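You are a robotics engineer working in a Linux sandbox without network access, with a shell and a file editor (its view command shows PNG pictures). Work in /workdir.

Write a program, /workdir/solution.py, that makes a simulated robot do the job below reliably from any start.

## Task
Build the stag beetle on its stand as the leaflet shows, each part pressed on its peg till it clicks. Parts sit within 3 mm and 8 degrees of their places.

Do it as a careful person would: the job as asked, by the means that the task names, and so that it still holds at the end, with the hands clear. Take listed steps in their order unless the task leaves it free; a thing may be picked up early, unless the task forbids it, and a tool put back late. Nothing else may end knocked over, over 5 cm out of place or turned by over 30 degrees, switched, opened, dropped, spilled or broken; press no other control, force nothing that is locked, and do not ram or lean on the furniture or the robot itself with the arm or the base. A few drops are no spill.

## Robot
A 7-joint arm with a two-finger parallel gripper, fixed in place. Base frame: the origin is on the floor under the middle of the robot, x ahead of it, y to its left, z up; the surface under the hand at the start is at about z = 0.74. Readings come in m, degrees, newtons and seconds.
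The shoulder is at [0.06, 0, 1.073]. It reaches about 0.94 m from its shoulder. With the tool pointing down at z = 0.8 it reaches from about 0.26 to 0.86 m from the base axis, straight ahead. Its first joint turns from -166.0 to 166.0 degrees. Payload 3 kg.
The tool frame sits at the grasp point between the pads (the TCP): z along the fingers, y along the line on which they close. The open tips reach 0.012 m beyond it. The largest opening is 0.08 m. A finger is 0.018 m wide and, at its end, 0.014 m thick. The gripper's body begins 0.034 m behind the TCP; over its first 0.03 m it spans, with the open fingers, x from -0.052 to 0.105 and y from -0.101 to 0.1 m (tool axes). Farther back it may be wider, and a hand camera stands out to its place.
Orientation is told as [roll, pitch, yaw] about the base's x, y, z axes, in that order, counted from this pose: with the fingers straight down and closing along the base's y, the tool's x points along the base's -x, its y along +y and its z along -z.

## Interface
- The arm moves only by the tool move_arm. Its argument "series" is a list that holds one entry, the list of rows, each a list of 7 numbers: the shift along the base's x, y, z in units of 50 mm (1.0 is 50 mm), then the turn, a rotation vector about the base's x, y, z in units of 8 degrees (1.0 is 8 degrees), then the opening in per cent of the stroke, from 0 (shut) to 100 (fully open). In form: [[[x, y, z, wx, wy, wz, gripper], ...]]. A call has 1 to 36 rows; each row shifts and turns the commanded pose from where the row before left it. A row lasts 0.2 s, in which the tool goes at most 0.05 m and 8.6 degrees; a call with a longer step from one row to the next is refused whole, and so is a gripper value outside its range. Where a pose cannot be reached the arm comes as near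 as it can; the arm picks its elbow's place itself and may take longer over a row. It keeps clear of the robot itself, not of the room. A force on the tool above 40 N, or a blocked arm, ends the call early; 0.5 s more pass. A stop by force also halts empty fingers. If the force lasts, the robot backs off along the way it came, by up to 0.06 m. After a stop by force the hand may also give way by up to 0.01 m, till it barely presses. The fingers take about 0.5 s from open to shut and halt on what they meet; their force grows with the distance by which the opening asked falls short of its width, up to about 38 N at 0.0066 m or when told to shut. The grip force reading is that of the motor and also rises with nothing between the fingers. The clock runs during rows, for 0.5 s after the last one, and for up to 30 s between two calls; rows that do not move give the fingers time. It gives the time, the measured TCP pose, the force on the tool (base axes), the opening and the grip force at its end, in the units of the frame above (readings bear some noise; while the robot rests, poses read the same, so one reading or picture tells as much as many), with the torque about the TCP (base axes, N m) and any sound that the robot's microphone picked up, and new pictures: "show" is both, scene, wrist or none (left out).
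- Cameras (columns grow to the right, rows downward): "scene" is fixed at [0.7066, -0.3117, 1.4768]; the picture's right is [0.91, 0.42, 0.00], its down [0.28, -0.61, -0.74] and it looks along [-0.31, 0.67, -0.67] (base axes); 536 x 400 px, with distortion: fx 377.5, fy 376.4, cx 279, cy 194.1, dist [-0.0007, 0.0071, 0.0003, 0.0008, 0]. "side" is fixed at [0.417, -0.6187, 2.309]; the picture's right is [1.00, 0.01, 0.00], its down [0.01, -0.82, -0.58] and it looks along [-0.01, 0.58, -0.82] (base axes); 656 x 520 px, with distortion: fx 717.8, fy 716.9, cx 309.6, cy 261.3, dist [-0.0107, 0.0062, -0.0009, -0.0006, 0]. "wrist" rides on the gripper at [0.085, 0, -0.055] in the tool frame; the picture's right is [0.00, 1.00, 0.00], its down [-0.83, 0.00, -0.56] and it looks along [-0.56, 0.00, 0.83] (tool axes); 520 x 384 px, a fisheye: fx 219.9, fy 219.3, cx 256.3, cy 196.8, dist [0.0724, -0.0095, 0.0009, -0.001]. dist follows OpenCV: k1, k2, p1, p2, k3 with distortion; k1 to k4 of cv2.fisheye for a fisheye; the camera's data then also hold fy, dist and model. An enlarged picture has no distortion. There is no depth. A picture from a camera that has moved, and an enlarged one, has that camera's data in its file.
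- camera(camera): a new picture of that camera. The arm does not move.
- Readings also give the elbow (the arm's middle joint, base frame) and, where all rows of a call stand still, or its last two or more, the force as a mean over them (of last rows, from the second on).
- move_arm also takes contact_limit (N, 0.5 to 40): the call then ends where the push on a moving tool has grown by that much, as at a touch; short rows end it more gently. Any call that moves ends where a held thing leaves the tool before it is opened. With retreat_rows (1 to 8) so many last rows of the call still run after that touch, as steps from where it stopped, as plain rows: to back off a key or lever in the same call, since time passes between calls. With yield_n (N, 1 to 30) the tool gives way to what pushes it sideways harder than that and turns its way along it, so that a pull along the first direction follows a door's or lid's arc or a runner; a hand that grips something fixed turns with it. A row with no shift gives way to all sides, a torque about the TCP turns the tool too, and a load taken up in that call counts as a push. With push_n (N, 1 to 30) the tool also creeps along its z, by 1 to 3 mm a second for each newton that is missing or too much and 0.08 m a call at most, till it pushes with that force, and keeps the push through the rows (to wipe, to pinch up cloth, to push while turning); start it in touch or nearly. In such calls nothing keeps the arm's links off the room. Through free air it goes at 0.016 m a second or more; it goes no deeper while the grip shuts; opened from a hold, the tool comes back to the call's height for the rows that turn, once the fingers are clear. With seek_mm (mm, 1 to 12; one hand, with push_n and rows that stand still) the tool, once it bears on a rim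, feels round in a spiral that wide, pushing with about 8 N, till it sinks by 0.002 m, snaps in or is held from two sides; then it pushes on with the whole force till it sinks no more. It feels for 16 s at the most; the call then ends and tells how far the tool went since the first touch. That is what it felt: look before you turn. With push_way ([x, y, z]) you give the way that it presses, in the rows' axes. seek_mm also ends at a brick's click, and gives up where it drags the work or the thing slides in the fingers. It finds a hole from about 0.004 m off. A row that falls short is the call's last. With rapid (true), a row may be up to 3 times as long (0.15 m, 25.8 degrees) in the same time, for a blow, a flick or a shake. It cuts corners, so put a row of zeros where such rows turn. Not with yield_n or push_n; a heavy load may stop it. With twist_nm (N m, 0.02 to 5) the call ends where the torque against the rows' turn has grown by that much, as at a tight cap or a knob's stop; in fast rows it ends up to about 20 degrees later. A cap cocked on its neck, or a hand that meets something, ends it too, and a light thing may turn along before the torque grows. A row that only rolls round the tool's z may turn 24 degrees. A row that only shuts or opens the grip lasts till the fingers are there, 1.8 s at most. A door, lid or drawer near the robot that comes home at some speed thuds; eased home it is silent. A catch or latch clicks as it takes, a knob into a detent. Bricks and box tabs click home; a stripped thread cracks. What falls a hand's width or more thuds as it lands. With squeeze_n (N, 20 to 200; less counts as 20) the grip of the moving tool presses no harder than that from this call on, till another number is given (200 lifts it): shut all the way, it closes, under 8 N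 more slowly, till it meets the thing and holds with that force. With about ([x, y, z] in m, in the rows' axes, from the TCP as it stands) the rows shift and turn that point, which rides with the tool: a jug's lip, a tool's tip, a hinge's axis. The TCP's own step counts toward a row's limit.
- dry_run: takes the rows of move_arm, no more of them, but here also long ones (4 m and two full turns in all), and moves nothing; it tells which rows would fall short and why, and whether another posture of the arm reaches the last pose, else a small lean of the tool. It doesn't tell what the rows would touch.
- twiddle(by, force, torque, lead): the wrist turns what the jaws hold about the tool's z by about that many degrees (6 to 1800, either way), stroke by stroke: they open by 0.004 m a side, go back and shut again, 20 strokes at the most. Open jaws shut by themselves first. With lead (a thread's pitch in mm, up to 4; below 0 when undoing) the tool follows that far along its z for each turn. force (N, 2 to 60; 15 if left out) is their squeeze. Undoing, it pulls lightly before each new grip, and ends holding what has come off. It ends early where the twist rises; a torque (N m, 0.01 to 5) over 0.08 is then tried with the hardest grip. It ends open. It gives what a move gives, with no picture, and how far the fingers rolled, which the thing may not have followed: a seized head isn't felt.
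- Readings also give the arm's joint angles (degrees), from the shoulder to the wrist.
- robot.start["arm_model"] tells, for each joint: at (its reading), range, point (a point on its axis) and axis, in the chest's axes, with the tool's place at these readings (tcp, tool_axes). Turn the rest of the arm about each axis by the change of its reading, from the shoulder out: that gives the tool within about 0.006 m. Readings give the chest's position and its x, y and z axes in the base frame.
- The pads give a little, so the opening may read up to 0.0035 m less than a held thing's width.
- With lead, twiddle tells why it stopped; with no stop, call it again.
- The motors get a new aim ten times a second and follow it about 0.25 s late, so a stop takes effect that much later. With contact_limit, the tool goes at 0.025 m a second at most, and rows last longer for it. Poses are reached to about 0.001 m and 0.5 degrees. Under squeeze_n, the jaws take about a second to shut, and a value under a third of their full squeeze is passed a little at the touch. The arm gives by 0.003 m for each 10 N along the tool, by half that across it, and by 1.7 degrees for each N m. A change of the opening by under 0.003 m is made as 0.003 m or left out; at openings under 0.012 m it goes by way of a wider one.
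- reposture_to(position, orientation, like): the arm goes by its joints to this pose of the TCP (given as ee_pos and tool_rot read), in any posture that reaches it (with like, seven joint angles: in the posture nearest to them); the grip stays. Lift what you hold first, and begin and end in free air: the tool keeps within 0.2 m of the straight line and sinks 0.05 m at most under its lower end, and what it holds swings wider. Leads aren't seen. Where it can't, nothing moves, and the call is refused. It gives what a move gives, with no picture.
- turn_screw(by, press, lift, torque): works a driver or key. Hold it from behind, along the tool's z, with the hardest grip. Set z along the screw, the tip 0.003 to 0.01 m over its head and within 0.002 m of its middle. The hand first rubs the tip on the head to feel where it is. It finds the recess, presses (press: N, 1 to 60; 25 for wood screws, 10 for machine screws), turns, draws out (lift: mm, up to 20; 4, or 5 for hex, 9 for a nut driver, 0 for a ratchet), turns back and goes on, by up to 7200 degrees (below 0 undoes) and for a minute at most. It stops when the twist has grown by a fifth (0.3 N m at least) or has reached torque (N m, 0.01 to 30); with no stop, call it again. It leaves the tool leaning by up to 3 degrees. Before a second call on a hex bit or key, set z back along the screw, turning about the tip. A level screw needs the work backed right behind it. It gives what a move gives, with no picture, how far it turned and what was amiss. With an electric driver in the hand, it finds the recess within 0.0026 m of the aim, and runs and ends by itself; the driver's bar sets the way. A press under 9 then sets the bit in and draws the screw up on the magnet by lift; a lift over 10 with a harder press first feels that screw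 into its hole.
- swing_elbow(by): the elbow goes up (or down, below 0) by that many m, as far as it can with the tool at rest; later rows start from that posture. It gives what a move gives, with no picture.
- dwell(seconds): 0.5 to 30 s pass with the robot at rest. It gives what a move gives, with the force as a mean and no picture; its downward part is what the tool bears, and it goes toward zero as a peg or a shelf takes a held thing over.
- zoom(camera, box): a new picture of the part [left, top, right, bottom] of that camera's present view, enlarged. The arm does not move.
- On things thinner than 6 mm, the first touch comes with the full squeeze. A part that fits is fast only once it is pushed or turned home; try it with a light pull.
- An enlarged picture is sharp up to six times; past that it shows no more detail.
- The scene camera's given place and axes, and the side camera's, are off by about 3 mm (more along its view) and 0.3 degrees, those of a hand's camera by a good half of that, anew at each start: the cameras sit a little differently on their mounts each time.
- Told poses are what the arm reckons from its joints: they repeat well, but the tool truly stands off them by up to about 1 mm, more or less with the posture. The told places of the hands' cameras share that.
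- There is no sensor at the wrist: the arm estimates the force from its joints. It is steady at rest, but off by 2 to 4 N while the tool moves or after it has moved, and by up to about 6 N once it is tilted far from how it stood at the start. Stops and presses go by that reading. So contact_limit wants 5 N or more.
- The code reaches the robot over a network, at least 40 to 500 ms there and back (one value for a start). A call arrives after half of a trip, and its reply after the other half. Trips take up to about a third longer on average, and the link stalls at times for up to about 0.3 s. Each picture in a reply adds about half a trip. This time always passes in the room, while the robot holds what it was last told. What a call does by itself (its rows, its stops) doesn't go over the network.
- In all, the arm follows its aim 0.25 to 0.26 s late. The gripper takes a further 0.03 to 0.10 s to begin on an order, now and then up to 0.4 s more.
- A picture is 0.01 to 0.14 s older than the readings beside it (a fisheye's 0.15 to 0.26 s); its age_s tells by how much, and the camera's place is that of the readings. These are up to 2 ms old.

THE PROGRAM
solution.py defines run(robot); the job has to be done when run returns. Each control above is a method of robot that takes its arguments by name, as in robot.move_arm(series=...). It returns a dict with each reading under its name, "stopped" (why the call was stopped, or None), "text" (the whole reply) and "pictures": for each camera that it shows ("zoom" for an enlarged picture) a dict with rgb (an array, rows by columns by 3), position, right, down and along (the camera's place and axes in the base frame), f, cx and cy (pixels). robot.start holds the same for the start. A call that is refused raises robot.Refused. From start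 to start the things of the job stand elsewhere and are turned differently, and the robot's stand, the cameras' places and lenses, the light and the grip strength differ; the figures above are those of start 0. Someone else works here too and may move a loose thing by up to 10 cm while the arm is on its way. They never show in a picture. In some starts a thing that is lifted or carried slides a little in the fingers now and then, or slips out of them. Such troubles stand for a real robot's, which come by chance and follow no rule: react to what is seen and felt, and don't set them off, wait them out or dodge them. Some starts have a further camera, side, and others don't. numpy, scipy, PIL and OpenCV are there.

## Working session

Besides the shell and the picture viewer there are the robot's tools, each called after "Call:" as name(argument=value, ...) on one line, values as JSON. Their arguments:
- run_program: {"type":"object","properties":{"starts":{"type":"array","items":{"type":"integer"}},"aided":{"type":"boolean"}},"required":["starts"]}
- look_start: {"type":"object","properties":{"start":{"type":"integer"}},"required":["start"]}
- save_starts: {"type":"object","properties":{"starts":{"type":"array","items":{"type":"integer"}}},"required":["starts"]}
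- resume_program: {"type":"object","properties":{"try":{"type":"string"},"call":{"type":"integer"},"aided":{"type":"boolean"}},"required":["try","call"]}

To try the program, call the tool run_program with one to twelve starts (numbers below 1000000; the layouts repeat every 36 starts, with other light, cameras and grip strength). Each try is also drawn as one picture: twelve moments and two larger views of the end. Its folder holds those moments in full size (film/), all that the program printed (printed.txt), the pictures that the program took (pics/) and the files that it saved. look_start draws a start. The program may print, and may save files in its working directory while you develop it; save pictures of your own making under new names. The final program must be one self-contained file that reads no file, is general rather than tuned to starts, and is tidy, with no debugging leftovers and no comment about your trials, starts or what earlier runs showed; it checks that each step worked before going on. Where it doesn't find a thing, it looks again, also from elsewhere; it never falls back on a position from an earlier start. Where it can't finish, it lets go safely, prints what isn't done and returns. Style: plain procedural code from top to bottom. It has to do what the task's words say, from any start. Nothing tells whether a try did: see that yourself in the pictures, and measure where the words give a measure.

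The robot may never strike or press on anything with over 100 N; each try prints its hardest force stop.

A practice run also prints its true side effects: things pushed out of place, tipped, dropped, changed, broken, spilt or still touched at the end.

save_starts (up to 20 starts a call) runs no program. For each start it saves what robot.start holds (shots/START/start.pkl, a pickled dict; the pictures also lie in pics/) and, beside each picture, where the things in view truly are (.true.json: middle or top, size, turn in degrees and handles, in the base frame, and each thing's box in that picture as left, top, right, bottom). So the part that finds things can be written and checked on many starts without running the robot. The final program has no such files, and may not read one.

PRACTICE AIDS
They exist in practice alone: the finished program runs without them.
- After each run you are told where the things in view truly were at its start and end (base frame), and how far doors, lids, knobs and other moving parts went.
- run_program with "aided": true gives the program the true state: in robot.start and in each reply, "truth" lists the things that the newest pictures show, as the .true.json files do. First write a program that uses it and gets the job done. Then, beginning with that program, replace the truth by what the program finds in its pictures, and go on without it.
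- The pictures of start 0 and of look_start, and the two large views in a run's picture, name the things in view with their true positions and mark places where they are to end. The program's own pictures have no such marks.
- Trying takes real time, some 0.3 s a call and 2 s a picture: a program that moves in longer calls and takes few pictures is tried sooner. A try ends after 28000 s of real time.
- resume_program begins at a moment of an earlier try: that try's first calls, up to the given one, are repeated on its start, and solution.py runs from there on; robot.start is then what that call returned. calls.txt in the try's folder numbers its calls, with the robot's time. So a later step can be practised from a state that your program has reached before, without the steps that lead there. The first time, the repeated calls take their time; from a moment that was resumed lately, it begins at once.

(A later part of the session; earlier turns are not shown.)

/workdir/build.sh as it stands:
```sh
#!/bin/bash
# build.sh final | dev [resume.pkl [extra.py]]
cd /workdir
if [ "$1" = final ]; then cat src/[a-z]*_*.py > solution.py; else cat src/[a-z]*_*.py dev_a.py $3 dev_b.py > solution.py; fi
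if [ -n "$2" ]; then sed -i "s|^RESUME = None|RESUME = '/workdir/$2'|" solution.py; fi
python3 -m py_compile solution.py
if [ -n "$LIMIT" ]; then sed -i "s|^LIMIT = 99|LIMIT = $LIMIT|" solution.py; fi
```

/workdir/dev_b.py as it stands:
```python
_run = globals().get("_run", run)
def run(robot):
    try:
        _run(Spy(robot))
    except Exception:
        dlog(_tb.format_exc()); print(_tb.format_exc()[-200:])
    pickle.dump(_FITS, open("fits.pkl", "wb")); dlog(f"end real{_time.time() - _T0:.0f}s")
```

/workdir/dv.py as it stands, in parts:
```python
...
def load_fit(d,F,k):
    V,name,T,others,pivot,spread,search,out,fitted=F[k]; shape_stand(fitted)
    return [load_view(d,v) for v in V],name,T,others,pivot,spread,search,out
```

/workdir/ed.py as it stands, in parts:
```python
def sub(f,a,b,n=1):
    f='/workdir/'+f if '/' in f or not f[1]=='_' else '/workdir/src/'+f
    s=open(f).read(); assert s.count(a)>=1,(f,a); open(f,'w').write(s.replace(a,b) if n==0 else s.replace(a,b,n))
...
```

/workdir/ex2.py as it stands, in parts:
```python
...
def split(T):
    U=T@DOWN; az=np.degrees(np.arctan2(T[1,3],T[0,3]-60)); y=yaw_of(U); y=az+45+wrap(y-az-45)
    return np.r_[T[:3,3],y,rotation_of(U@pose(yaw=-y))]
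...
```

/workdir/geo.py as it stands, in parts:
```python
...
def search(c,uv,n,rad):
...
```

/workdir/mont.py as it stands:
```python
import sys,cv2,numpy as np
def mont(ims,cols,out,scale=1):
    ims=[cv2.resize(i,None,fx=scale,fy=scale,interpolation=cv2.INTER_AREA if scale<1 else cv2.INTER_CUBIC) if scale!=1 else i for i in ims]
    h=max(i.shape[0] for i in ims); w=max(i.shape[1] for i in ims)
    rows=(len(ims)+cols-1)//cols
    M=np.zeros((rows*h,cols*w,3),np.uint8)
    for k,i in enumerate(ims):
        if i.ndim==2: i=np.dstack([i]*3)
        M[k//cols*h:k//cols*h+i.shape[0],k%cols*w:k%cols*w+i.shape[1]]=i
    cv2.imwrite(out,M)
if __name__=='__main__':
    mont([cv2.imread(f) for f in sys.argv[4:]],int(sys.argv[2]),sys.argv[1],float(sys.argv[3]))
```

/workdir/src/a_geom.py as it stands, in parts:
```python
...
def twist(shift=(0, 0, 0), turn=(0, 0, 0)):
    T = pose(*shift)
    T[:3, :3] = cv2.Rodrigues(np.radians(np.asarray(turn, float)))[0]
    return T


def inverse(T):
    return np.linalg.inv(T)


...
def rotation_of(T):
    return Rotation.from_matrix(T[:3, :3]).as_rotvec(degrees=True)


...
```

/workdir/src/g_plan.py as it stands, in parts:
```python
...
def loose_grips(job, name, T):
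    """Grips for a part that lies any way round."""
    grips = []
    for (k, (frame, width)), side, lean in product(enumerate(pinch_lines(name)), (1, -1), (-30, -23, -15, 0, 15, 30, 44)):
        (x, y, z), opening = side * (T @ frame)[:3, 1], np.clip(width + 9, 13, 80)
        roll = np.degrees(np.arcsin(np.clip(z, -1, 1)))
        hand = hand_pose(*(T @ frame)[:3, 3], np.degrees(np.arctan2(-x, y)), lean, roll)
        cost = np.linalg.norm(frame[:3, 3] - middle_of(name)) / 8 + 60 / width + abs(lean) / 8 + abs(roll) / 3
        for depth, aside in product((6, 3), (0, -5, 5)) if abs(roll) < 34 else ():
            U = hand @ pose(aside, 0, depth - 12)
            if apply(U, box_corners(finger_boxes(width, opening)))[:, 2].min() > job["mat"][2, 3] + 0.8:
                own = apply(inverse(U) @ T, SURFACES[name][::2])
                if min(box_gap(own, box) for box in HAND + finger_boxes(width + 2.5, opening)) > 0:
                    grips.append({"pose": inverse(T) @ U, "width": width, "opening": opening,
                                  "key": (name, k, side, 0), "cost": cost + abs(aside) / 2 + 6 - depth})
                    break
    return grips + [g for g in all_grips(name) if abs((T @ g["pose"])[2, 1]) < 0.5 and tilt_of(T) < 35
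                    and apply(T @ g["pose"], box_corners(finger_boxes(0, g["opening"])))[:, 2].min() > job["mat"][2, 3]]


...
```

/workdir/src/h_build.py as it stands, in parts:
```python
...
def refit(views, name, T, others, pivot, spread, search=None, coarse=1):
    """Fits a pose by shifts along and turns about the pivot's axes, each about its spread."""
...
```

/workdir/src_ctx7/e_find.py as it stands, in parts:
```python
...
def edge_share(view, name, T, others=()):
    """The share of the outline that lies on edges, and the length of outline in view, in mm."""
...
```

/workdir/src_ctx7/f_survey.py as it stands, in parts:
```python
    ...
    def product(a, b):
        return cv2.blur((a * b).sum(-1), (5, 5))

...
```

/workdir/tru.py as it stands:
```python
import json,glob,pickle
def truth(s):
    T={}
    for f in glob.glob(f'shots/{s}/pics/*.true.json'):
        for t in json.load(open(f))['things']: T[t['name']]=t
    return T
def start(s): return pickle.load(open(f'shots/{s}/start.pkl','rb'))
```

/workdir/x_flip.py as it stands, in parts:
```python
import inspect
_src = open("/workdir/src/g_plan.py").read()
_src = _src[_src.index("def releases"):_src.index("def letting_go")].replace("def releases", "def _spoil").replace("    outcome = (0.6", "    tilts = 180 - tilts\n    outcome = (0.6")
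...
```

View /workdir/v/a.png

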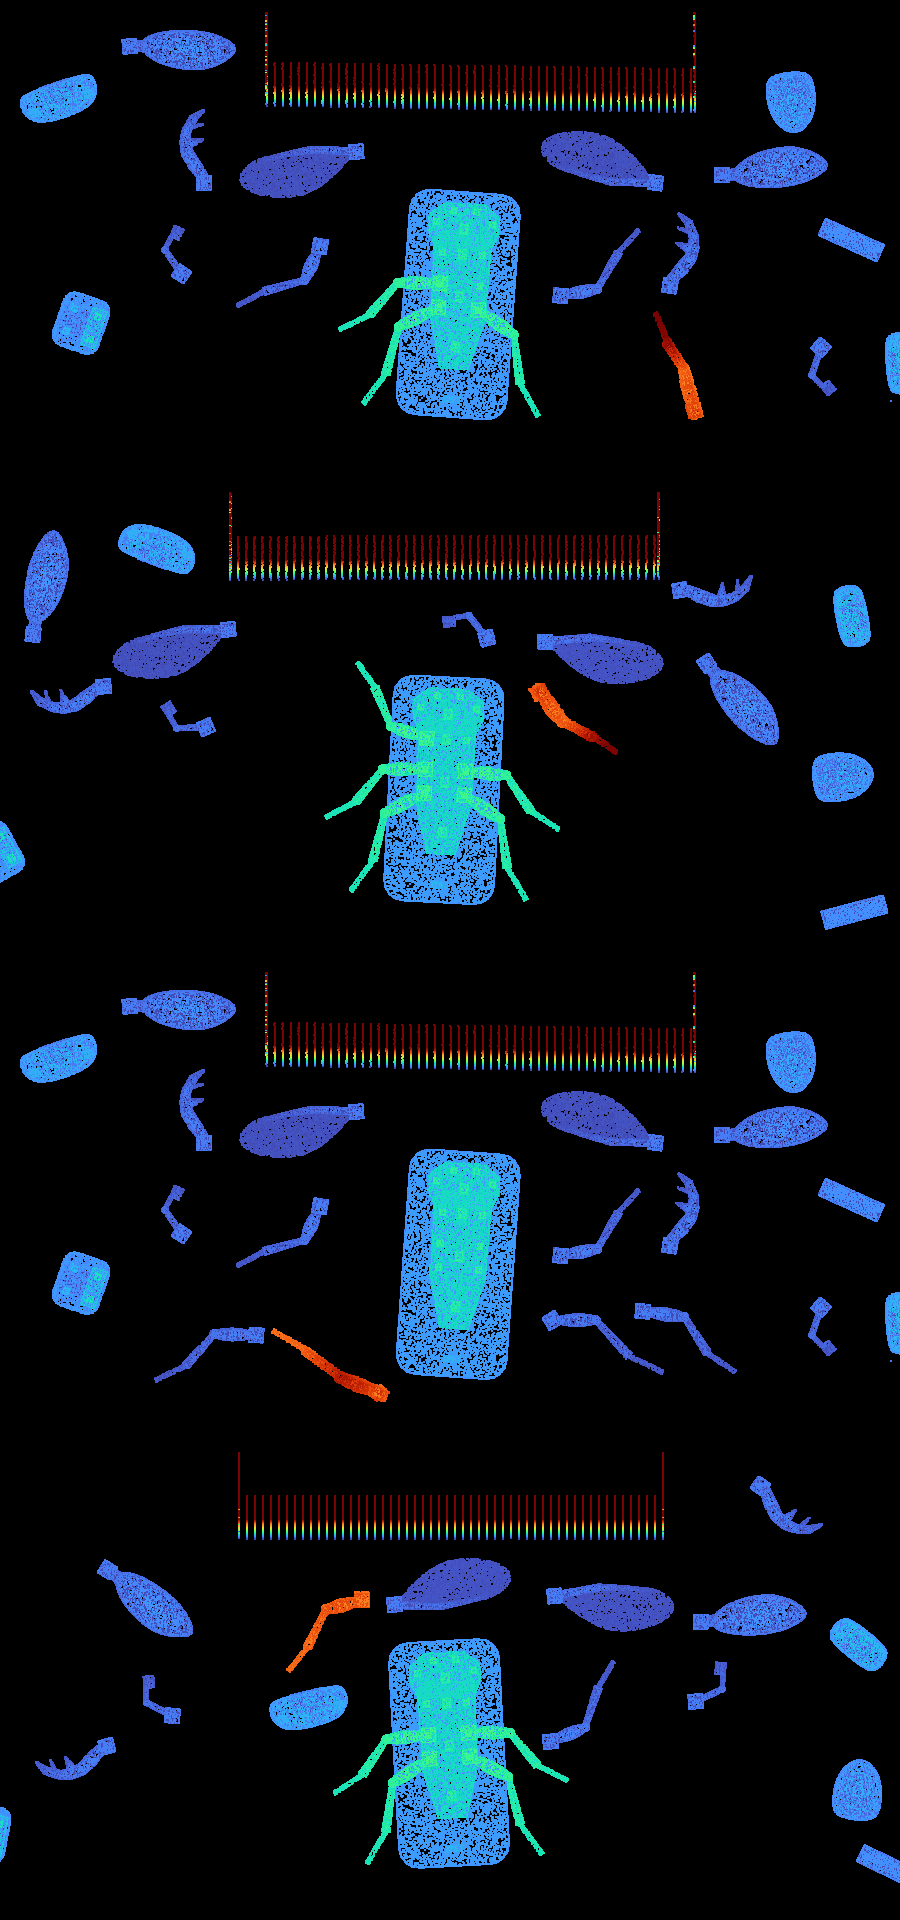

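```bash
cd /workdir && rm -f noway*.pkl && python3 - <<'EOF'
import sys; sys.path.insert(0,'/workdir')
from ed import *
sub('g_plan.py','product((6, 3), (0, -5, 5))','product((6, 3, 0), (0, -5, 5))')
sub('g_plan.py','"cost": cost + abs(aside) / 2 + 6 - depth})','"cost": cost + abs(aside) / 2 + (6 - depth) ** 2 / 3})')
EOF
cat >> dev_b.py <<'EOF'
EOF
./build.sh dev
```

```text
(no output)
```

Call:
run_program(starts=[63,67], aided=true)

```text
start 63: the program ran to its end; ended at 1318 s after 613 calls; force stops 0; side effects: none; picture: runs/039_start63/film.png
truly, at the start (base frame, m): beetle stand middle [0.494, -0.245, 0.762], turned -138.0 degrees; beetle abdomen middle [0.219, -0.534, 0.751], turned -38.0 degrees; beetle thorax middle [0.765, 0.12, 0.759], turned 164.0 degrees; neck shield middle [0.326, -0.653, 0.754], turned 147.0 degrees; beetle head middle [0.865, -0.212, 0.752], turned -154.0 degrees; name plate middle [0.114, -0.447, 0.747], turned -120.0 degrees; left front leg middle [0.633, -0.196, 0.746], turned -129.0 degrees; left middle leg middle [0.659, -0.021, 0.746], turned -161.0 degrees; left hind leg middle [0.541, -0.081, 0.746], turned -165.0 degrees; left jaw middle [0.821, -0.045, 0.746], turned -41.0 degrees; left feeler middle [0.724, -0.113, 0.746], turned -111.0 degrees; left wing middle [0.723, -0.233, 0.745], turned -129.0 degrees; left wing case middle [0.917, -0.105, 0.748], turned 130.0 degrees; right front leg middle [0.43, -0.375, 0.746], turned -136.0 degrees; right middle leg middle [0.303, -0.408, 0.746], turned -132.0 degrees; right hind leg middle [0.33, -0.295, 0.746], turned -95.0 degrees
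truly, at the end (base frame, m): beetle stand middle [0.494, -0.245, 0.762], turned -138.0 degrees; beetle abdomen middle [0.462, -0.209, 0.787], turned -138.0 degrees; beetle thorax middle [0.499, -0.251, 0.796], turned -137.0 degrees; neck shield middle [0.527, -0.282, 0.79], turned -139.0 degrees; beetle head middle [0.55, -0.308, 0.788], turned -138.0 degrees; name plate middle [0.43, -0.173, 0.766], turned -138.0 degrees; left front leg middle [0.588, -0.271, 0.782], turned -138.0 degrees; left middle leg middle [0.54, -0.198, 0.782], turned -138.0 degrees; left hind leg middle [0.498, -0.172, 0.782], turned -139.0 degrees; left jaw middle [0.593, -0.326, 0.782], turned -139.0 degrees; left feeler middle [0.589, -0.29, 0.782], turned -138.0 degrees; left wing middle [0.529, -0.184, 0.8], turned -137.0 degrees; left wing case middle [0.559, -0.225, 0.814], turned -138.0 degrees; right front leg middle [0.509, -0.341, 0.782], turned -138.0 degrees; right middle leg middle [0.443, -0.285, 0.782], turned -138.0 degrees; right hind leg middle [0.421, -0.24, 0.782], turned -138.0 degrees
The beetle is built.

start 67: the program ran to its end; ended at 1274 s after 582 calls; force stops 0; side effects: none; picture: runs/039_start67/film.png
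truly, at the start (base frame, m): beetle stand middle [0.614, 0.124, 0.762], turned -91.0 degrees; beetle abdomen middle [0.614, -0.237, 0.751], turned -76.0 degrees; beetle thorax middle [0.566, 0.479, 0.759], turned 156.0 degrees; neck shield middle [0.693, -0.184, 0.754], turned -88.0 degrees; beetle head middle [0.493, 0.464, 0.752], turned 96.0 degrees; name plate middle [0.605, -0.296, 0.747], turned -178.0 degrees; left front leg middle [0.689, 0.27, 0.746], turned 75.0 degrees; left middle leg middle [0.571, 0.367, 0.746], turned -91.0 degrees; left hind leg middle [0.54, 0.275, 0.746], turned -120.0 degrees; left jaw middle [0.731, 0.515, 0.746], turned -37.0 degrees; left feeler middle [0.654, 0.378, 0.746], turned -108.0 degrees; left wing middle [0.783, 0.27, 0.745], turned -87.0 degrees; left wing case middle [0.838, 0.427, 0.748], turned -53.0 degrees; right front leg middle [0.68, 0.005, 0.746], turned -91.0 degrees; right middle leg middle [0.575, -0.124, 0.746], turned -80.0 degrees; right hind leg middle [0.547, 0.0, 0.746], turned 101.0 degrees
truly, at the end (base frame, m): beetle stand middle [0.61, 0.125, 0.762], turned -90.0 degrees; beetle abdomen middle [0.562, 0.126, 0.787], turned -92.0 degrees; beetle thorax middle [0.618, 0.125, 0.796], turned -90.0 degrees; neck shield middle [0.659, 0.125, 0.79], turned -90.0 degrees; beetle head middle [0.694, 0.124, 0.788], turned -92.0 degrees; name plate middle [0.514, 0.126, 0.766], turned -90.0 degrees; left front leg middle [0.693, 0.177, 0.782], turned -90.0 degrees; left middle leg middle [0.606, 0.19, 0.782], turned -90.0 degrees; left hind leg middle [0.558, 0.176, 0.782], turned -90.0 degrees; left jaw middle [0.736, 0.144, 0.782], turned -91.0 degrees; left feeler middle [0.707, 0.165, 0.782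], turned -90.0 degrees; left wing middle [0.589, 0.193, 0.8], turned -90.0 degrees; left wing case middle [0.64, 0.186, 0.814], turned -91.0 degrees; right front leg middle [0.692, 0.072, 0.782], turned -90.0 degrees; right middle leg middle [0.605, 0.06, 0.782], turned -91.0 degrees; right hind leg middle [0.557, 0.075, 0.782], turned -91.0 degrees
The beetle is built.
```

```bash
cd /workdir; python3 tr.py runs/039_start63; echo; python3 tr.py runs/039_start67
```

```text
survey True [] table 740.15 corr [1.2, -1.0, 1.4] [-0.21, 0.0, 0.08]
left middle leg #81: take(h180 l0) rel[0.1,0.2,4.8] #98:contact@set_in_place |100 snap20
right middle leg #109: take(h0 l8) seek right middle leg 0.77 at[283.0,-364.0,746.0] tilt0 truth(283,-363,746,-126,0) look HOLD FAILED |123 take(h0 l8) rel[0.0,0.2,4.0] | snap25
right front leg #184: relocate right wing False take(h0 l24) rel[0.1,-0.2,3.1] | snap24
left jaw #210: take(right feeler h0 l0) relocate right feeler True |222 drag(right wing h0 l0) relocate right wing True |230 take(h90 l0) rel[0.1,-0.2,3.0] | snap20
right jaw #257: drag(h0 l46) relocate right jaw True |265 take(h56 l40) relocate right jaw True |277 take(h90 l0) rel[0.4,1.4,4.1] | snap22
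head #403: drag(h2 l46) relocate head True |411 take(h270 l40) relocate head True |423 take(h180 l0) #437:contact@wiggle_down rel[-0.2,0.3,6.7] snap8 |
left wing #491: drag(h0 l0) relocate left wing True |499 take(h175 l8) rel[1.0,0.1,7.9] rel[0.7,0.2,3.7]p5 | snap17
end real1236s

survey True [] table 739.81 corr [0.8, -0.3, -0.5] [-0.03, -0.02, 0.14]
right front leg #174: drag(right wing h0 l0) relocate right wing True |182 take(h0 l24) TRAVEL FAILED seek right front leg 0.99 at[604.0,-29.0,746.0] tilt0 truth(603,-27,746,-82,0) look HOLD FAILED |194 take(h16 l8) relocate right front leg True |206 take(h0 l0) rel[0.0,-0.2,3.1] | snap23
left wing #460: take(h175 l0) rel[1.0,-0.3,4.1] #477:contact@set_in_place |479 snap21
right wing #488: take(h5 l40) rel[0.1,0.2,3.2] #504:contact@set_in_place |506 snap19
left wing case #514: drag(h2 l46) relocate left wing case True |523 take(h180 l0) TRAVEL FAILED seek left wing case 0.95 at[722.0,410.0,748.0] tilt0 truth(722,411,748,-41,0) look HOLD FAILED |535 take(h180 l24) rel[0.2,-0.0,3.5] snap16 |
end real1153s
```

```bash
cd /workdir && python3 tr.py runs/039_start67 181 196 | cut -c1-220; python3 tr.py runs/039_start67 522 537 | cut -c1-220; grep -c reposture runs/039*/trace.txt
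```

```text
#181  drag<relocate r22 c18 t420 p[765.6,-161.2,754.3] F[0,1,8] w0.0
#182  rise<drag r2 t422 p[764.4,-161.6,800.9] F[2,-1,1] w0.0
  relocate right wing True
== right front leg real377s lost[] call182
  take_hold: right front leg (-2, 0, 0.0) lean24 cost12 at[121, 32, 6]
#183  travel<close_in r15 t426 p[650.6,37.4,816.9] F[1,-2,1] w23.0 q[25,35,-27,113,56,49,48]
#185  rise<back_off r1 t428 p[650.6,37.5,816.9] F[1,-2,1] w23.0
#186  rise<back_off r2 t429 p[650,37,866.2] F[-1,-1,0] w23.0
#187  travel<look_at r7 t431 p[682.5,-49.6,937.4] F[0,-1,-2] w23.0 q[19,29,-35,103,46,66,53]
  TRAVEL FAILED
#189  travel<look_over r6 t433 p[682.4,-124.7,937.4] F[0,-1,0] w23.0 q[12,33,-35,98,45,71,48]
#191  travel<look_over r8 t436 p[562.3,-48.1,937.4] F[-1,-2,1] w23.0 q[24,9,-37,130,38,55,51]
#193  travel<look_over r8 t439 p[682.8,9.9,938] F[0,-1,0] w23.0 q[24,27,-33,106,46,63,57]
  seek right front leg 0.99 at[604,-29,746] tilt0 truth(603,-27,746,-82,0)
  look_over lost []
  HOLD FAILED
== right front leg real405s lost[] call194
  take_hold: right front leg (19.5, 5.3, 15.5) lean8 cost4 at[153, -47, 6]
#195  travel<close_in r11 t461 p[575.3,-19.4,808.7] F[0,0,2] w20.0 q[31,28,-33,128,39,36,33]
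#522  drag<relocate r28 c18 t1135 p[706.2,405.7,770] F[3,-2,3] w0.0 [left wing case (722,411,748,-41,0)]
#523  rise<drag r2 t1136 p[704.9,404.9,816.8] F[2,-1,-1] w0.0
  relocate left wing case True
== left wing case real1004s lost[] call523
  take_hold: left wing case (0.5, 0, 180.0) lean0 cost5 at[-283, 68, 8]
#524  travel<close_in r16 t1141 p[742.1,362.5,809.8] F[1,-1,2] w23.0 q[18,62,16,60,-17,58,-92]
#526  rise<back_off r1 t1142 p[742.1,362.5,809.8] F[1,-1,2] w23.0
#527  rise<back_off r2 t1144 p[742.8,362.4,860] F[2,0,1] w23.0
#528  travel<look_at r8 t1146 p[687.8,448.5,938.4] F[1,1,-0] w23.0 q[37,52,6,59,-33,73,-74]
#530  travel<look_over r8 t1149 p[591.8,376.4,937.2] F[1,-1,0] w23.0 q[34,28,7,100,-35,58,-65]
#532  travel<look_over r8 t1152 p[642.9,508.9,938.7] F[2,-0,1] w23.0 q[43,56,8,51,-32,79,-70]
  TRAVEL FAILED
#534  travel<look_over r8 t1154 p[724.1,399.9,938.4] F[2,-0,1] w23.0 q[32,51,6,61,-33,70,-77]
  seek left wing case 0.95 at[722,410,748] tilt0 truth(722,411,748,-41,0)
  look_over lost []
  HOLD FAILED
== left wing case real1033s lost[] call535
  take_hold: left wing case (0.5, 0, 180.0) lean24 cost17 at[-286, 71, 8]
#536  travel<close_in r10 t1177 p[752.3,371.9,812] F[0,-0,1] w23.0 q[28,60,6,64,-37,53,-85]
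runs/039_start63/trace.txt:0
runs/039_start67/trace.txt:0
```

View /workdir/runs/039_start67/film.png

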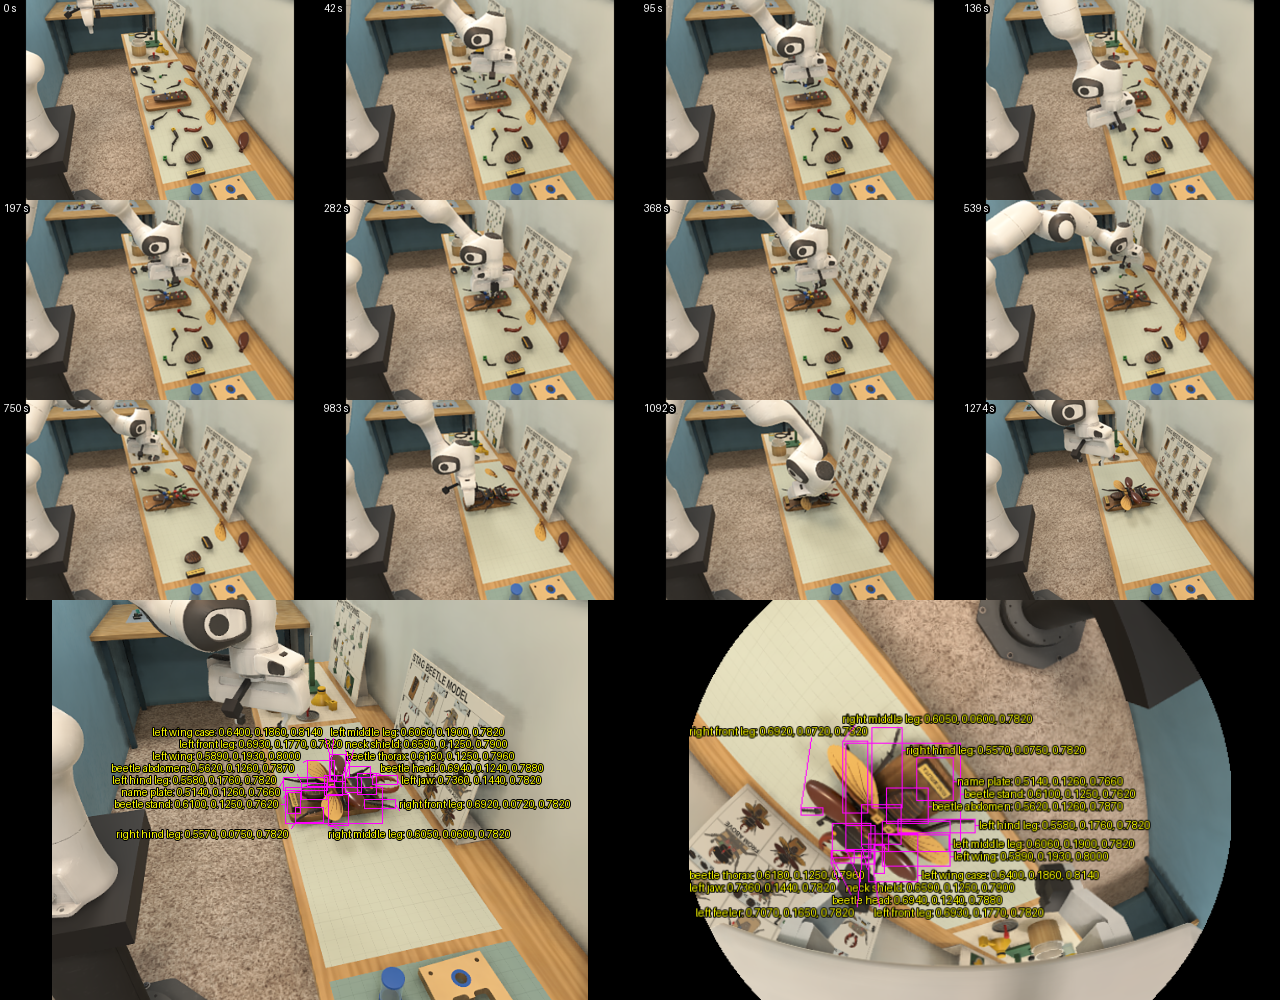

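```bash
cd /workdir && cat t23.py; sed -n '/^def edge_share/,$p' src/c_see.py; grep -h "sight" runs/033*/trace.txt runs/039*/trace.txt | python3 -c "
import sys,re,numpy as np
for l in sys.stdin:
    m=re.match(r'    sight (\w+) rel\[(.*?)\]\[(.*?)\] grip\[(.*?)\]\[(.*?)\]',l)
    g=np.array(eval(m[4])); r=np.array(eval(m[5]))
    if abs(g).max()>2.2 or abs(r).max()>6 or m[1]=='False': print(l.strip())
" | head -40
```

```text
exec(open('dv.py').read())
d='runs/033_start70'; F=pickle.load(open(d+'/fits.pkl','rb')); ims=[]
for k in (185,187):
    V,name,T,others,pivot,spread,search,out=load_fit(d,F,k); v=V[-1]; scene=others+v['fingers'][:2]; v['fingers']=v['fingers'][:2]
    ims.append(draw(v,[(name,out)],others))
    res=[]
    for dx in (-6,-3,0,3,6):
        for dz in (-3,0,3):
            for p in (-8,0,8):
                U=pivot@twist((dx,0,dz),(0,p,0))@inverse(pivot)@T
                U=refit([v],name,U,others,pivot,(4,1,3,1,10,2)); D=inverse(pivot)@U@inverse(T)@pivot
                res.append((round(edge_share(v,name,U,scene)[0],2),D[:3,3].round(1).tolist(),rotation_of(D).round(1).tolist(),U))
    res.sort(key=lambda r:-r[0])
    for r in res[:12:2]: print(k,r[:3])
    ims.append(draw(v,[(name,res[0][3])],others))
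mont(ims,2,'v/a.png')Traceback (most recent call last):
  File "<string>", line 5, in <module>
    g=np.array(eval(m[4])); r=np.array(eval(m[5]))
                    ~^^^
TypeError: 'NoneType' object is not subscriptable
```

```bash
cd /workdir && grep -H "^    sight" runs/033*/trace.txt runs/039*/trace.txt | python3 -c "
import sys,re,numpy as np
for l in sys.stdin:
    m=re.search(r'sight (\w+) rel\[(.*?)\]\[(.*?)\] grip\[(.*?)\]\[(.*?)\]',l)
    g=np.array(eval(m[4])); r=np.array(eval(m[5]))
    if abs(g).max()>2.2 or abs(r).max()>6 or m[1]=='False': print(l.strip()[5:16],l.split('sight')[1].strip())
" | head -40; python3 t23.py; cat src/c_see.py | sed -n '95,223p'
```

```text
033_start63 True rel[-1.6,-0.5,43.9][0.3,8.1,0.6] grip[-1.6,0.0,0.9][0.0,7.9,-0.6]
033_start63 True rel[-0.0,0.3,12.7][0.2,-0.2,0.2] grip[-2.4,0.6,0.9][0.0,7.9,-0.8]
033_start63 True rel[0.1,-0.1,2.8][-0.1,-0.2,-0.4] grip[-1.7,0.4,0.9][-0.0,7.9,-0.6]
033_start66 True rel[-0.4,0.7,4.8][-0.1,0.2,-0.2] grip[-2.3,0.7,-0.2][-0.3,0.2,1.4]
033_start66 True rel[0.0,0.1,15.2][-0.0,0.0,0.6] grip[2.3,-0.4,-0.1][0.0,-0.1,-0.1]
033_start67 True rel[0.1,-0.3,2.9][0.0,-0.2,0.6] grip[-2.4,0.4,0.6][-0.1,0.4,-0.1]
033_start67 True rel[0.5,-2.3,43.9][-7.9,0.1,0.3] grip[-0.4,-0.5,0.9][0.1,7.5,0.2]
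033_start67 True rel[0.7,0.4,13.8][-0.1,0.1,-0.4] grip[-0.2,-0.7,0.9][0.1,7.5,0.3]
033_start67 True rel[0.6,0.1,9.9][-0.4,0.1,-0.5] grip[-0.6,-1.1,0.9][0.1,7.5,0.4]
033_start67 True rel[-0.1,-0.0,44.8][0.2,0.1,0.0] grip[-0.5,-0.9,0.9][0.0,7.5,0.5]
033_start67 True rel[0.2,-0.3,13.2][0.2,0.1,0.1] grip[-0.1,-1.0,0.9][0.1,7.5,0.4]
033_start67 True rel[0.4,-1.1,3.9][-2.3,-0.0,-0.2] grip[-1.9,-1.2,1.6][0.3,10.0,0.4]
033_start70 True rel[-1.1,0.4,45.0][0.1,10.4,0.8] grip[-1.8,0.6,-0.4][-0.0,9.8,-0.7]
039_start63 True rel[0.4,1.4,4.1][0.1,-0.1,0.3] grip[-2.6,0.0,0.5][-0.3,0.2,0.3]
039_start67 True rel[0.9,-0.8,46.5][0.3,-0.3,-1.0] grip[2.6,-0.2,0.2][-0.0,-0.1,1.0]
039_start67 True rel[0.1,0.3,13.5][-0.2,0.3,0.6] grip[3.2,-0.2,0.2][-0.0,-0.1,0.5]
039_start67 True rel[0.2,-0.0,3.0][0.1,0.1,0.0] grip[2.6,-0.5,0.2][-0.0,-0.1,0.3]
185 (np.float64(0.64), [0.5, 0.2, -2.3], [0.0, 2.5, 0.7])
185 (np.float64(0.54), [-0.6, 0.3, 0.0], [-0.1, -0.5, -0.4])
185 (np.float64(0.48), [-0.1, 0.2, 3.5], [-0.1, -6.9, -0.3])
185 (np.float64(0.46), [-5.8, 0.2, 0.8], [0.0, 2.4, -0.1])
185 (np.float64(0.45), [-2.9, 0.2, 3.4], [-0.1, -4.4, -0.1])
185 (np.float64(0.45), [2.2, 0.1, -2.9], [0.0, 5.8, -0.2])
187 (np.float64(0.92), [-2.8, 0.4, 2.3], [0.1, -1.7, 0.5])
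187 (np.float64(0.9), [-3.3, 0.4, 2.8], [0.1, -2.3, 0.4])
187 (np.float64(0.76), [-1.8, 0.6, -1.5], [-0.1, -7.9, 0.2])
187 (np.float64(0.6), [-3.5, 0.3, 0.9], [-0.0, 1.8, 0.4])
187 (np.float64(0.52), [-1.9, 0.3, 2.6], [-0.0, -3.1, -0.0])
187 (np.float64(0.46), [1.9, 0.3, 3.9], [-0.0, -9.3, -0.5])
ROUND_WEIGHT = 0.15
BRIGHTNESS = {"": -0.15, **{colour: paint[2] for colour, paint in PAINTS.items()}}


def first_hit(view, pixels, scene):
    """The distance to the nearest solid behind each pixel, and that solid's colour."""
    depth, colours = np.full(len(pixels), np.inf), np.full(len(pixels), "", "U6")
    ways = rays(view, pixels)
    for name, T in scene:
        eye, way = apply(inverse(T), view["pose"][:3, 3]), ways @ T[:3, :3]
        for s in SHAPES[name]:
            off = s["middle"] - eye
            near = np.flatnonzero(off @ off - (way @ off) ** 2 < s["radius"] ** 2)
            if len(near):
                slope = way[near] @ s["planes"][:, :3].T + 1e-12
                reach = -(s["planes"][:, :3] @ eye + s["planes"][:, 3]) / slope
                enter = np.where(slope < 0, reach, 0).max(1)
                hit = (enter < np.where(slope > 0, reach, np.inf).min(1)) & (enter < depth[near])
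                depth[near[hit]], colours[near[hit]] = enter[hit], s["colour"]
    return depth, colours


def outline(view, name, T, others=(), step=3.0):
    """Points of the shape where the picture should show an edge, their normals, and their kinds.

    A kind is whether the picture gets brighter along the normal, and whether the edge is of a block or a peg.
    """
    points, normals, colours, square = [], [], [], []
    for s in SHAPES[name]:
        pixels = project(view, apply(T, s["corners"]))
        if (pixels.max(0) < 0).any() or (pixels.min(0) > view["rgb"].shape[1::-1]).any():
            continue
        a = cv2.convexHull(pixels.astype(np.float32), returnPoints=False)[:, 0]
        b = np.roll(a, -1)
        side = pixels[b] - pixels[a]
        length = np.linalg.norm(side, axis=1) + 1e-9
        ends = np.cumsum(length)
        along = np.arange(step / 2, min(ends[-1], 6000), step)
        k = np.searchsorted(ends, along)
        share = (1 - (ends[k] - along) / length[k])[:, None]
        points += list(s["corners"][a[k]] * (1 - share) + s["corners"][b[k]] * share)
        normals += list(side[k, ::-1] * (1, -1) / length[k, None])
        colours += [s["colour"]] * len(k)
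        square += [s["square"]] * len(k)
    points, normals, colours = np.reshape(points, (-1, 3)), np.reshape(normals, (-1, 2)), np.array(colours, "U6")
    placed = apply(T, points)
    pixels, distance = project(view, placed), np.linalg.norm(placed - view["pose"][:3, 3], axis=1)
    depth, beyond = first_hit(view, pixels + normals * (0.4 * view["f"] / distance)[:, None], [(name, T), *others])
    keep = (depth > distance - 1.5) & (beyond != colours) & (colours != "wood") & in_picture(view, pixels, 4)
    rise = np.array([BRIGHTNESS.get(b, np.nan) - BRIGHTNESS.get(a, np.nan) for a, b in zip(colours, beyond)])
    return points[keep], normals[keep], np.c_[1 * (rise > 0.42) - (rise < -0.42), square][keep]


def edge_strength(view, pixels, normals, kinds, offsets):
    """The colour step across each outline point's normal, at offsets half a pixel apart."""
    if not len(pixels):
        return np.zeros((0, len(offsets)))
    offsets = np.r_[offsets[0] - 0.5, offsets, offsets[-1] + 0.5]
    line = pixels[:, None] + normals[:, None] * offsets[None, :, None]
    aside = (normals[:, ::-1] * (1.5, -1.5))[:, None]
    profile = (sample(view["soft"], line) + sample(view["soft"], line + aside) + sample(view["soft"], line - aside)) / 3
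    step = profile[:, 2:] - profile[:, :-2]
    return np.linalg.norm(step, axis=2) * (step.sum(2) * kinds[:, :1] >= 0)


def nearest_edges(view, name, T, others, radius):
    """Outline points, their normals, the pixels of the edges near them, and their weights (0 with no edge)."""
    points, normals, kinds = outline(view, name, T, others)
    pixels = project(view, apply(T, points))
    offsets = np.arange(-radius - 0.5, radius + 0.6, 0.5)
    strength = edge_strength(view, pixels, normals, kinds, offsets)
    k = np.clip((strength * np.exp(-0.8 * (offsets / radius) ** 2)).argmax(1), 1, len(offsets) - 2)
    rows = np.arange(len(k))
    for _ in range(2):
        k = np.clip(k + np.argmax([strength[rows, k + d] for d in (-1, 0, 1)], axis=0) - 1, 1, len(offsets) - 2)
    before, peak, after = (strength[rows, k + d] for d in (-1, 0, 1))
    offset = offsets[k] + 0.5 * np.clip(0.5 * (before - after) / np.minimum(before - 2 * peak + after, -1e-6), -1, 1)
    found = (peak >= np.maximum(before, after)) & (peak > 0.25)
    return points, normals, pixels + normals * offset[:, None], found * np.where(kinds[:, 1], 1, ROUND_WEIGHT)


def rough_alignment(setup, spread):
    """Tries many values of the unknowns, each up to its spread from zero, for the most outline on edges."""
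    x = np.zeros(len(spread))
    outlines = [outline(*item, 5.0) for item in setup(x)]

    def offsets(x):
        return np.concatenate([(project(view, apply(T, points)) * normals).sum(1)
                               for (view, _, T, _), (points, normals, _) in zip(setup(x), outlines)])

    slopes = np.stack([(offsets(d) - offsets(x)) / 1e-3 for d in 1e-3 * np.eye(len(x))], 1)
    if not len(slopes):
        return x
    reach = int(np.clip(np.percentile(abs(slopes) @ spread, 90), 3, 70))
    strength = np.vstack([edge_strength(view, project(view, apply(T, points)), normals, kinds,
                                        np.arange(-reach, reach + 0.1, 0.5))
                          for (view, _, T, _), (points, normals, kinds) in zip(setup(x), outlines)])
    chance, weight = np.random.default_rng(0), 1 + 2 * np.vstack([kinds[:, 1:] for _, _, kinds in outlines])
    for scale in (1, 0.4, 0.15):
        votes = ndimage.gaussian_filter1d(weight * strength / (strength + 2), 0.16 * reach * scale)
        tries = x + chance.uniform(-scale, scale, (1500, len(x))) * spread
        k = np.clip(2 * (tries @ slopes.T + reach) + 0.5, 0, 4 * reach).astype(int)
        x = tries[votes[np.arange(len(votes)), k].sum(1).argmax()]
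    return x


def align(setup, spread, radii, search=None):
    """Finds the unknowns, each about its spread from zero, that put the outlines on the edges.

    setup(unknowns) gives a list of (view, shape name, pose, other things in the scene).
    """
    spread = np.asarray(spread, float)
    x = rough_alignment(setup, np.asarray(search, float)) if search else np.zeros(len(spread))
    for radius in radii:
        matches = [nearest_edges(*item, radius) for item in setup(x)]

        def misses(x):
            return np.concatenate([((project(view, apply(T, points)) - edges) * normals).sum(1)
                                   for (view, _, T, _), (points, normals, edges, _) in zip(setup(x), matches)])

        miss, trust = misses(x), np.concatenate([match[3] for match in matches])
        slopes = np.stack([(misses(x + d) - miss) / 1e-3 for d in 1e-3 * np.eye(len(x))], 1)
        step = np.zeros(len(x))
        for softness in (0.6, 0.4, 0.3, 0.3):
            weight = trust / (1 + ((miss + slopes @ step) / (softness * radius)) ** 2) ** 2 / radius ** 2
            step = -np.linalg.solve(slopes.T @ (slopes * weight[:, None]) + np.diag(spread ** -2),
                                    slopes.T @ (weight * miss) + x / spread ** 2)
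        x = x + step
    return x
```

```bash
cd /workdir && cat > /tmp/s.py <<'EOF'
import glob,re,collections,numpy as np
D=collections.defaultdict(lambda:[[],[],[]])
for f in sorted(glob.glob('runs/03[239]_*/trace.txt')):
    L=open(f).read().split('\n')
    for i,l in enumerate(L):
        if l.startswith('    sight'):
            z=float(re.search(r'rel\[(.*?)\]',l)[1].split(',')[2]); k=0 if z>30 else 1 if z>10.5 else 2
            j=i-2
            while L[j-1].startswith('    fit'): j-=1
            m=re.match(r'    fit\d+ (.*?) \[.* share (\S+)',L[j])
            if m: D[m[1].replace('left ','').replace('right ','')][k].append(float(m[2]))
for n,v in D.items(): print(n.ljust(12),*[np.percentile(a,[0,15,50]).round(2) for a in v])
EOF
python3 /tmp/s.py; sed -n '/^def edge_share/,/^def [a-z_]*(.*\n/p' src/e_find.py | head -20
```

```text
hind leg     [0.54 0.83 0.88] [0.85 0.89 0.9 ] [0.8  0.87 0.91]
middle leg   [0.41 0.77 0.83] [0.7  0.77 0.83] [0.66 0.72 0.8 ]
front leg    [0.46 0.84 0.88] [0.84 0.88 0.89] [0.82 0.86 0.88]
jaw          [0.29 0.68 0.8 ] [0.68 0.75 0.81] [0.55 0.72 0.79]
feeler       [0.74 0.87 0.88] [0.77 0.86 0.88] [0.79 0.84 0.86]
thorax       [0.71 0.81 0.84] [0.83 0.86 0.87] [0.8  0.81 0.83]
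abdomen      [0.66 0.67 0.71] [0.66 0.71 0.75] [0.6  0.7  0.72]
head         [0.54 0.64 0.78] [0.63 0.66 0.86] [0.67 0.87 0.91]
neck shield  [0.67 0.89 0.9 ] [0.73 0.89 0.91] [0.71 0.95 0.95]
name plate   [0.84 0.84 0.88] [0.83 0.86 0.92] [0.68 0.76 0.86]
wing         [0.67 0.81 0.82] [0.67 0.8  0.86] [0.74 0.8  0.85]
wing case    [0.7  0.75 0.83] [0.8  0.87 0.91] [0.75 0.79 0.83]
def edge_share(view, name, T, others=()):
    """The share of the outline that lies on edges, and the length of outline in view, in mm."""
    scale = view["f"] / np.linalg.norm(apply(T, middle_of(name)) - view["pose"][:3, 3])
    slack = max(0.55 * scale, 1.0)
    points, _, edges, weight = nearest_edges(view, name, T, others, np.ceil(2 * slack))
    miss = np.linalg.norm(project(view, apply(T, points)) - edges, axis=1)
    return np.exp(-0.5 * (miss[weight > 0] / slack) ** 2).sum() / max(len(miss), 1), 3 * len(miss) / scale


def agreement(view, name, T, others=()):
    """How well the picture shows the shape at this pose, from 0 to 1."""
    paint = [likeness(tones(sample(view["rgb"], pixels[None, ::len(pixels) // 500 + 1]), view["white"]), colour).mean()
             for colour, pixels in painted_points(view, name, T, others).items()]
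    if not paint:
        return 0.0
    return edge_share(view, name, T, others)[0] * np.sqrt(np.mean(np.minimum(np.array(paint) / 0.6, 1)))


def settle(views, name, T, others=(), reach=7.0):
    """Fits a shape's place on the table and its turn about the upright, from a pose up to the reach off."""
```

```bash
cd /workdir && cat > t31.py <<'EOF'
# multi-start in-hand fit on logged sights
exec(open('dv.py').read())
for d in sys.argv[1:]:
    F=pickle.load(open(d+'/fits.pkl','rb'))
    for k,f in enumerate(F):
        if f[1]=='stand' or tuple(f[5][:4])!=(1,1,0.02,0.1): continue
        V,name,T,others,pivot,spread,search,out=load_fit(d,F,k); v=V[-1]; v['fingers']=v['fingers'][:2]; scene=others+v['fingers']
        s0=edge_share(v,name,out,scene)[0]
        if s0>=0.78: continue
        t=time.time(); res=[]
        for x,z,p in product((-4,0,4),(0,3),(-8,0,8)):
            U=refit([v],name,pivot@twist((x,0,z),(0,p,0))@inverse(pivot)@T,others,pivot,(4,1,3,1,10,2)); res.append((edge_share(v,name,U,scene)[0],U))
        U=refit([v],name,T,others,pivot,(4,1,3,1,10,2),(7,1,6,0,20,2)); sw=edge_share(v,name,U,scene)[0]
        s,U=max(res+[(sw,U)],key=lambda r:r[0]); D=inverse(pivot)@U@inverse(out)@pivot
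        if s>s0+0.06: print(d[-2:],k,name,f'{s0:.2f} w{sw:.2f} -> {s:.2f}',D[:3,3].round(1),rotation_of(D).round(1),f'{time.time()-t:.1f}s',flush=True)
EOF
(python3 t31.py runs/033_start{49,52,63,66} > /tmp/o1.txt 2>&1 &); python3 t31.py runs/033_start{67,70} runs/039_start{63,67} > /tmp/o2.txt 2>&1; sleep 45; cat /tmp/o1.txt /tmp/o2.txt; pgrep -f t31.py
```

```text
49 36 left middle leg 0.77 w0.84 -> 0.84 [ 2.1  0.2 -1.5] [ 0.1 -0.4 -0.7] 0.5s
49 262 right wing case 0.77 w0.90 -> 0.90 [ 0.2  0.  -0.1] [-0.1  0.6 -0.1] 0.8s
52 51 right middle leg 0.77 w0.87 -> 0.87 [ 0.1 -0.  -0. ] [-0.2 -0.7 -0.1] 0.5s
52 57 right middle leg 0.73 w0.82 -> 0.82 [ 0.6  0.  -0.4] [-0.1 -0.5 -0. ] 0.6s
52 93 left jaw 0.69 w0.80 -> 0.82 [ 0.7  0.  -0.5] [-0.1 -0.2  0. ] 0.5s
52 95 left jaw 0.73 w0.83 -> 0.83 [ 1.1 -0.1 -0.8] [-0.4 -0.3 -0.8] 0.7s
52 99 left jaw 0.74 w0.81 -> 0.81 [-4.2  0.1  3. ] [ 0.  -1.5  0.1] 0.6s
52 108 right jaw 0.70 w0.81 -> 0.81 [ 1.2 -0.1 -1.1] [ 0.1 -0.2  0.9] 0.7s
52 112 right jaw 0.75 w0.81 -> 0.81 [ 0.7 -0.  -0.5] [ 0.1 -0.1  0.1] 0.7s
52 160 abdomen 0.77 w0.87 -> 0.87 [ 0.6  0.4 -0.7] [-0.  -0.3 -0.1] 0.6s
52 171 head 0.73 w0.88 -> 0.88 [ 0.5 -0.5 -0.6] [0.2 0.1 0.9] 0.6s
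52 209 name plate 0.74 w0.84 -> 0.84 [ 4.2 -0.  -2.6] [-0.2  2.1 -0.3] 0.6s
63 3 left hind leg 0.54 w0.91 -> 0.91 [-1.  -0.2  0.7] [0.1 1.6 0.8] 0.5s
63 36 left middle leg 0.72 w0.80 -> 0.80 [ 0.5 -0.  -0.5] [-0.2 -0.2 -0.8] 0.5s
63 59 left front leg 0.77 w0.82 -> 0.85 [-1.7  0.1  1.3] [0.2 1.  0.2] 0.5s
63 72 right front leg 0.46 w0.75 -> 0.86 [-4.7  0.1  1.9] [0.1 9.1 0.1] 0.5s
63 114 right jaw 0.77 w0.84 -> 0.84 [ 0.8  0.1 -0.6] [ 0.1 -0.1  0.2] 0.5s
63 163 abdomen 0.66 w0.72 -> 0.73 [ 0.3 -0.1 -0.5] [0.  0.8 0.1] 0.5s
63 169 abdomen 0.60 w0.76 -> 0.77 [ 1.4 -0.  -0.2] [ 0.  11.5 -0.1] 0.4s
63 215 name plate 0.76 w0.71 -> 0.84 [ 1.8 -0.1  0.2] [0.  7.9 0.1] 0.6s
66 3 left hind leg 0.75 w0.87 -> 0.90 [ 0.3 -0.  -0.2] [-0.1 -0.9 -0.3] 0.4s
66 16 right hind leg 0.65 w0.85 -> 0.85 [0.  0.  0.1] [-0.6 -0.5  0.8] 0.5s
66 95 left jaw 0.77 w0.85 -> 0.85 [ 0.3 -0.  -0.3] [-0.2 -0.3 -0.5] 0.6s
66 169 abdomen 0.78 w0.89 -> 0.89 [ 0.8 -0.2 -0.8] [ 0.   0.  -0.2] 0.6s
67 42 right middle leg 0.76 w0.90 -> 0.90 [ 0.8  0.  -0.7] [-0.  -0.5  0. ] 0.4s
67 100 right jaw 0.29 w0.58 -> 0.81 [-2.2 -0.2  2.9] [0.2 8.5 0.5] 0.5s
67 103 right jaw 0.75 w0.91 -> 0.91 [-1.6  0.2  1.3] [0.2 0.8 0.1] 0.7s
67 107 right jaw 0.62 w0.80 -> 0.83 [-3.   0.2  2.5] [0.1 0.6 0.2] 0.6s
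67 109 right jaw 0.62 w0.84 -> 0.88 [-2.7  0.2  2.3] [-0.1  0.8  0.1] 0.5s
67 111 right jaw 0.68 w0.85 -> 0.88 [-2.5  0.2  2. ] [0.1 0.9 0.2] 0.7s
67 115 right jaw 0.55 w0.68 -> 0.78 [-4.4  0.2  3.1] [0.2 1.4 0.5] 0.6s
70 42 right middle leg 0.41 w0.87 -> 0.87 [-1.1  0.1  0.3] [ 0.  10.1 -0.3] 0.5s
70 184 head 0.54 w0.70 -> 0.70 [-0.7 -0.1 -1. ] [-0.   1.5  1. ] 0.6s
70 187 head 0.66 w0.90 -> 0.93 [-2.3 -0.4  2.5] [ 0.1 -1.9 -0.1] 0.8s
70 191 head 0.68 w0.91 -> 0.93 [-2.4 -0.4  2.5] [ 0.1 -1.9 -0. ] 0.7s
70 193 head 0.70 w0.89 -> 0.91 [-2.7 -0.1  2.8] [ 0.  -2.2  0.7] 0.6s
70 195 head 0.65 w0.91 -> 0.92 [-1.8 -0.3  2. ] [ 0.2 -1.5 -0.1] 0.8s
70 199 head 0.73 w0.90 -> 0.91 [-1.9 -0.1  1.9] [ 0.1 -1.7 -0.5] 0.7s
70 201 head 0.74 w0.88 -> 0.90 [-2.4  0.3  2.4] [-0. -2. -0.] 0.6s
70 203 head 0.67 w0.91 -> 0.91 [-2.3 -0.1  2.4] [ 0.  -2.2 -0.9] 0.7s
70 207 head 0.71 w0.91 -> 0.94 [-2.1 -0.1  2.1] [ 0.1 -1.7 -0.9] 0.7s
70 209 head 0.64 w0.88 -> 0.91 [-2.1  0.1  2.3] [ 0.  -1.7 -0.7] 0.5s
70 211 head 0.63 w0.85 -> 0.85 [-1.8 -0.4  1.6] [ 0.1 -2.4 -0.3] 0.8s
70 215 head 0.67 w0.85 -> 0.87 [-2.  -0.4  2.1] [ 0.2 -1.5 -0.2] 0.7s
63 29 left middle leg 0.63 w0.83 -> 0.84 [-0.4 -0.   0. ] [-0.   3.4  0.4] 0.4s
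63 31 left middle leg 0.70 w0.75 -> 0.77 [-0.1 -0.1 -0.3] [-0.1  3.4  0.3] 0.6s
63 35 left middle leg 0.66 w0.87 -> 0.87 [ 0.  -0.1 -0.5] [-0.1  3.8  0.2] 0.5s
63 93 left jaw 0.70 w0.75 -> 0.82 [-1.2  0.1  1. ] [-0.  -0.6 -0.5] 0.5s
63 114 right jaw 0.75 w0.84 -> 0.84 [ 1.8  0.1 -1.3] [ 0.2 -0.1  0. ] 0.6s
63 118 right jaw 0.68 w0.81 -> 0.81 [ 2.3 -0.  -1.5] [ 0.  -0.2  0. ] 0.6s
63 215 name plate 0.68 w0.81 -> 0.81 [ 2.6  0.  -0.3] [-0.   8.4 -0. ] 0.6s
63 225 left wing 0.67 w0.79 -> 0.80 [ 0.2 -0.3  0.2] [0.1 4.2 1. ] 0.6s
63 227 left wing 0.67 w0.87 -> 0.88 [ 1.6 -0.3 -0.7] [0.2 3.  0.4] 0.6s
63 239 left wing 0.76 w0.84 -> 0.86 [ 0.7  0.3 -1.1] [-0.6 -1.  -0.8] 0.6s
67 143 thorax 0.71 w0.78 -> 0.78 [-0.5 -0.   0.6] [-0.   0.1 -0. ] 0.8s
67 156 abdomen 0.67 w0.76 -> 0.77 [ 1.  -0.2 -1. ] [-0.   1.9 -0.2] 0.5s
67 169 head 0.64 w0.92 -> 0.92 [-0.7  0.1 -0.3] [-0.   0.3  0. ] 0.5s
67 201 name plate 0.77 w0.92 -> 0.92 [ 3.9 -1.3 -2.5] [-0.1  1.9 -0.1] 0.4s
67 251 right wing case 0.70 w0.60 -> 0.78 [ 0.3  0.1 -0.3] [-0.1 -0.3 -0.3] 0.3s
67 257 right wing case 0.75 w0.82 -> 0.82 [-4.  -0.   2.9] [ 0.1 -0.9 -0. ] 0.5s
```

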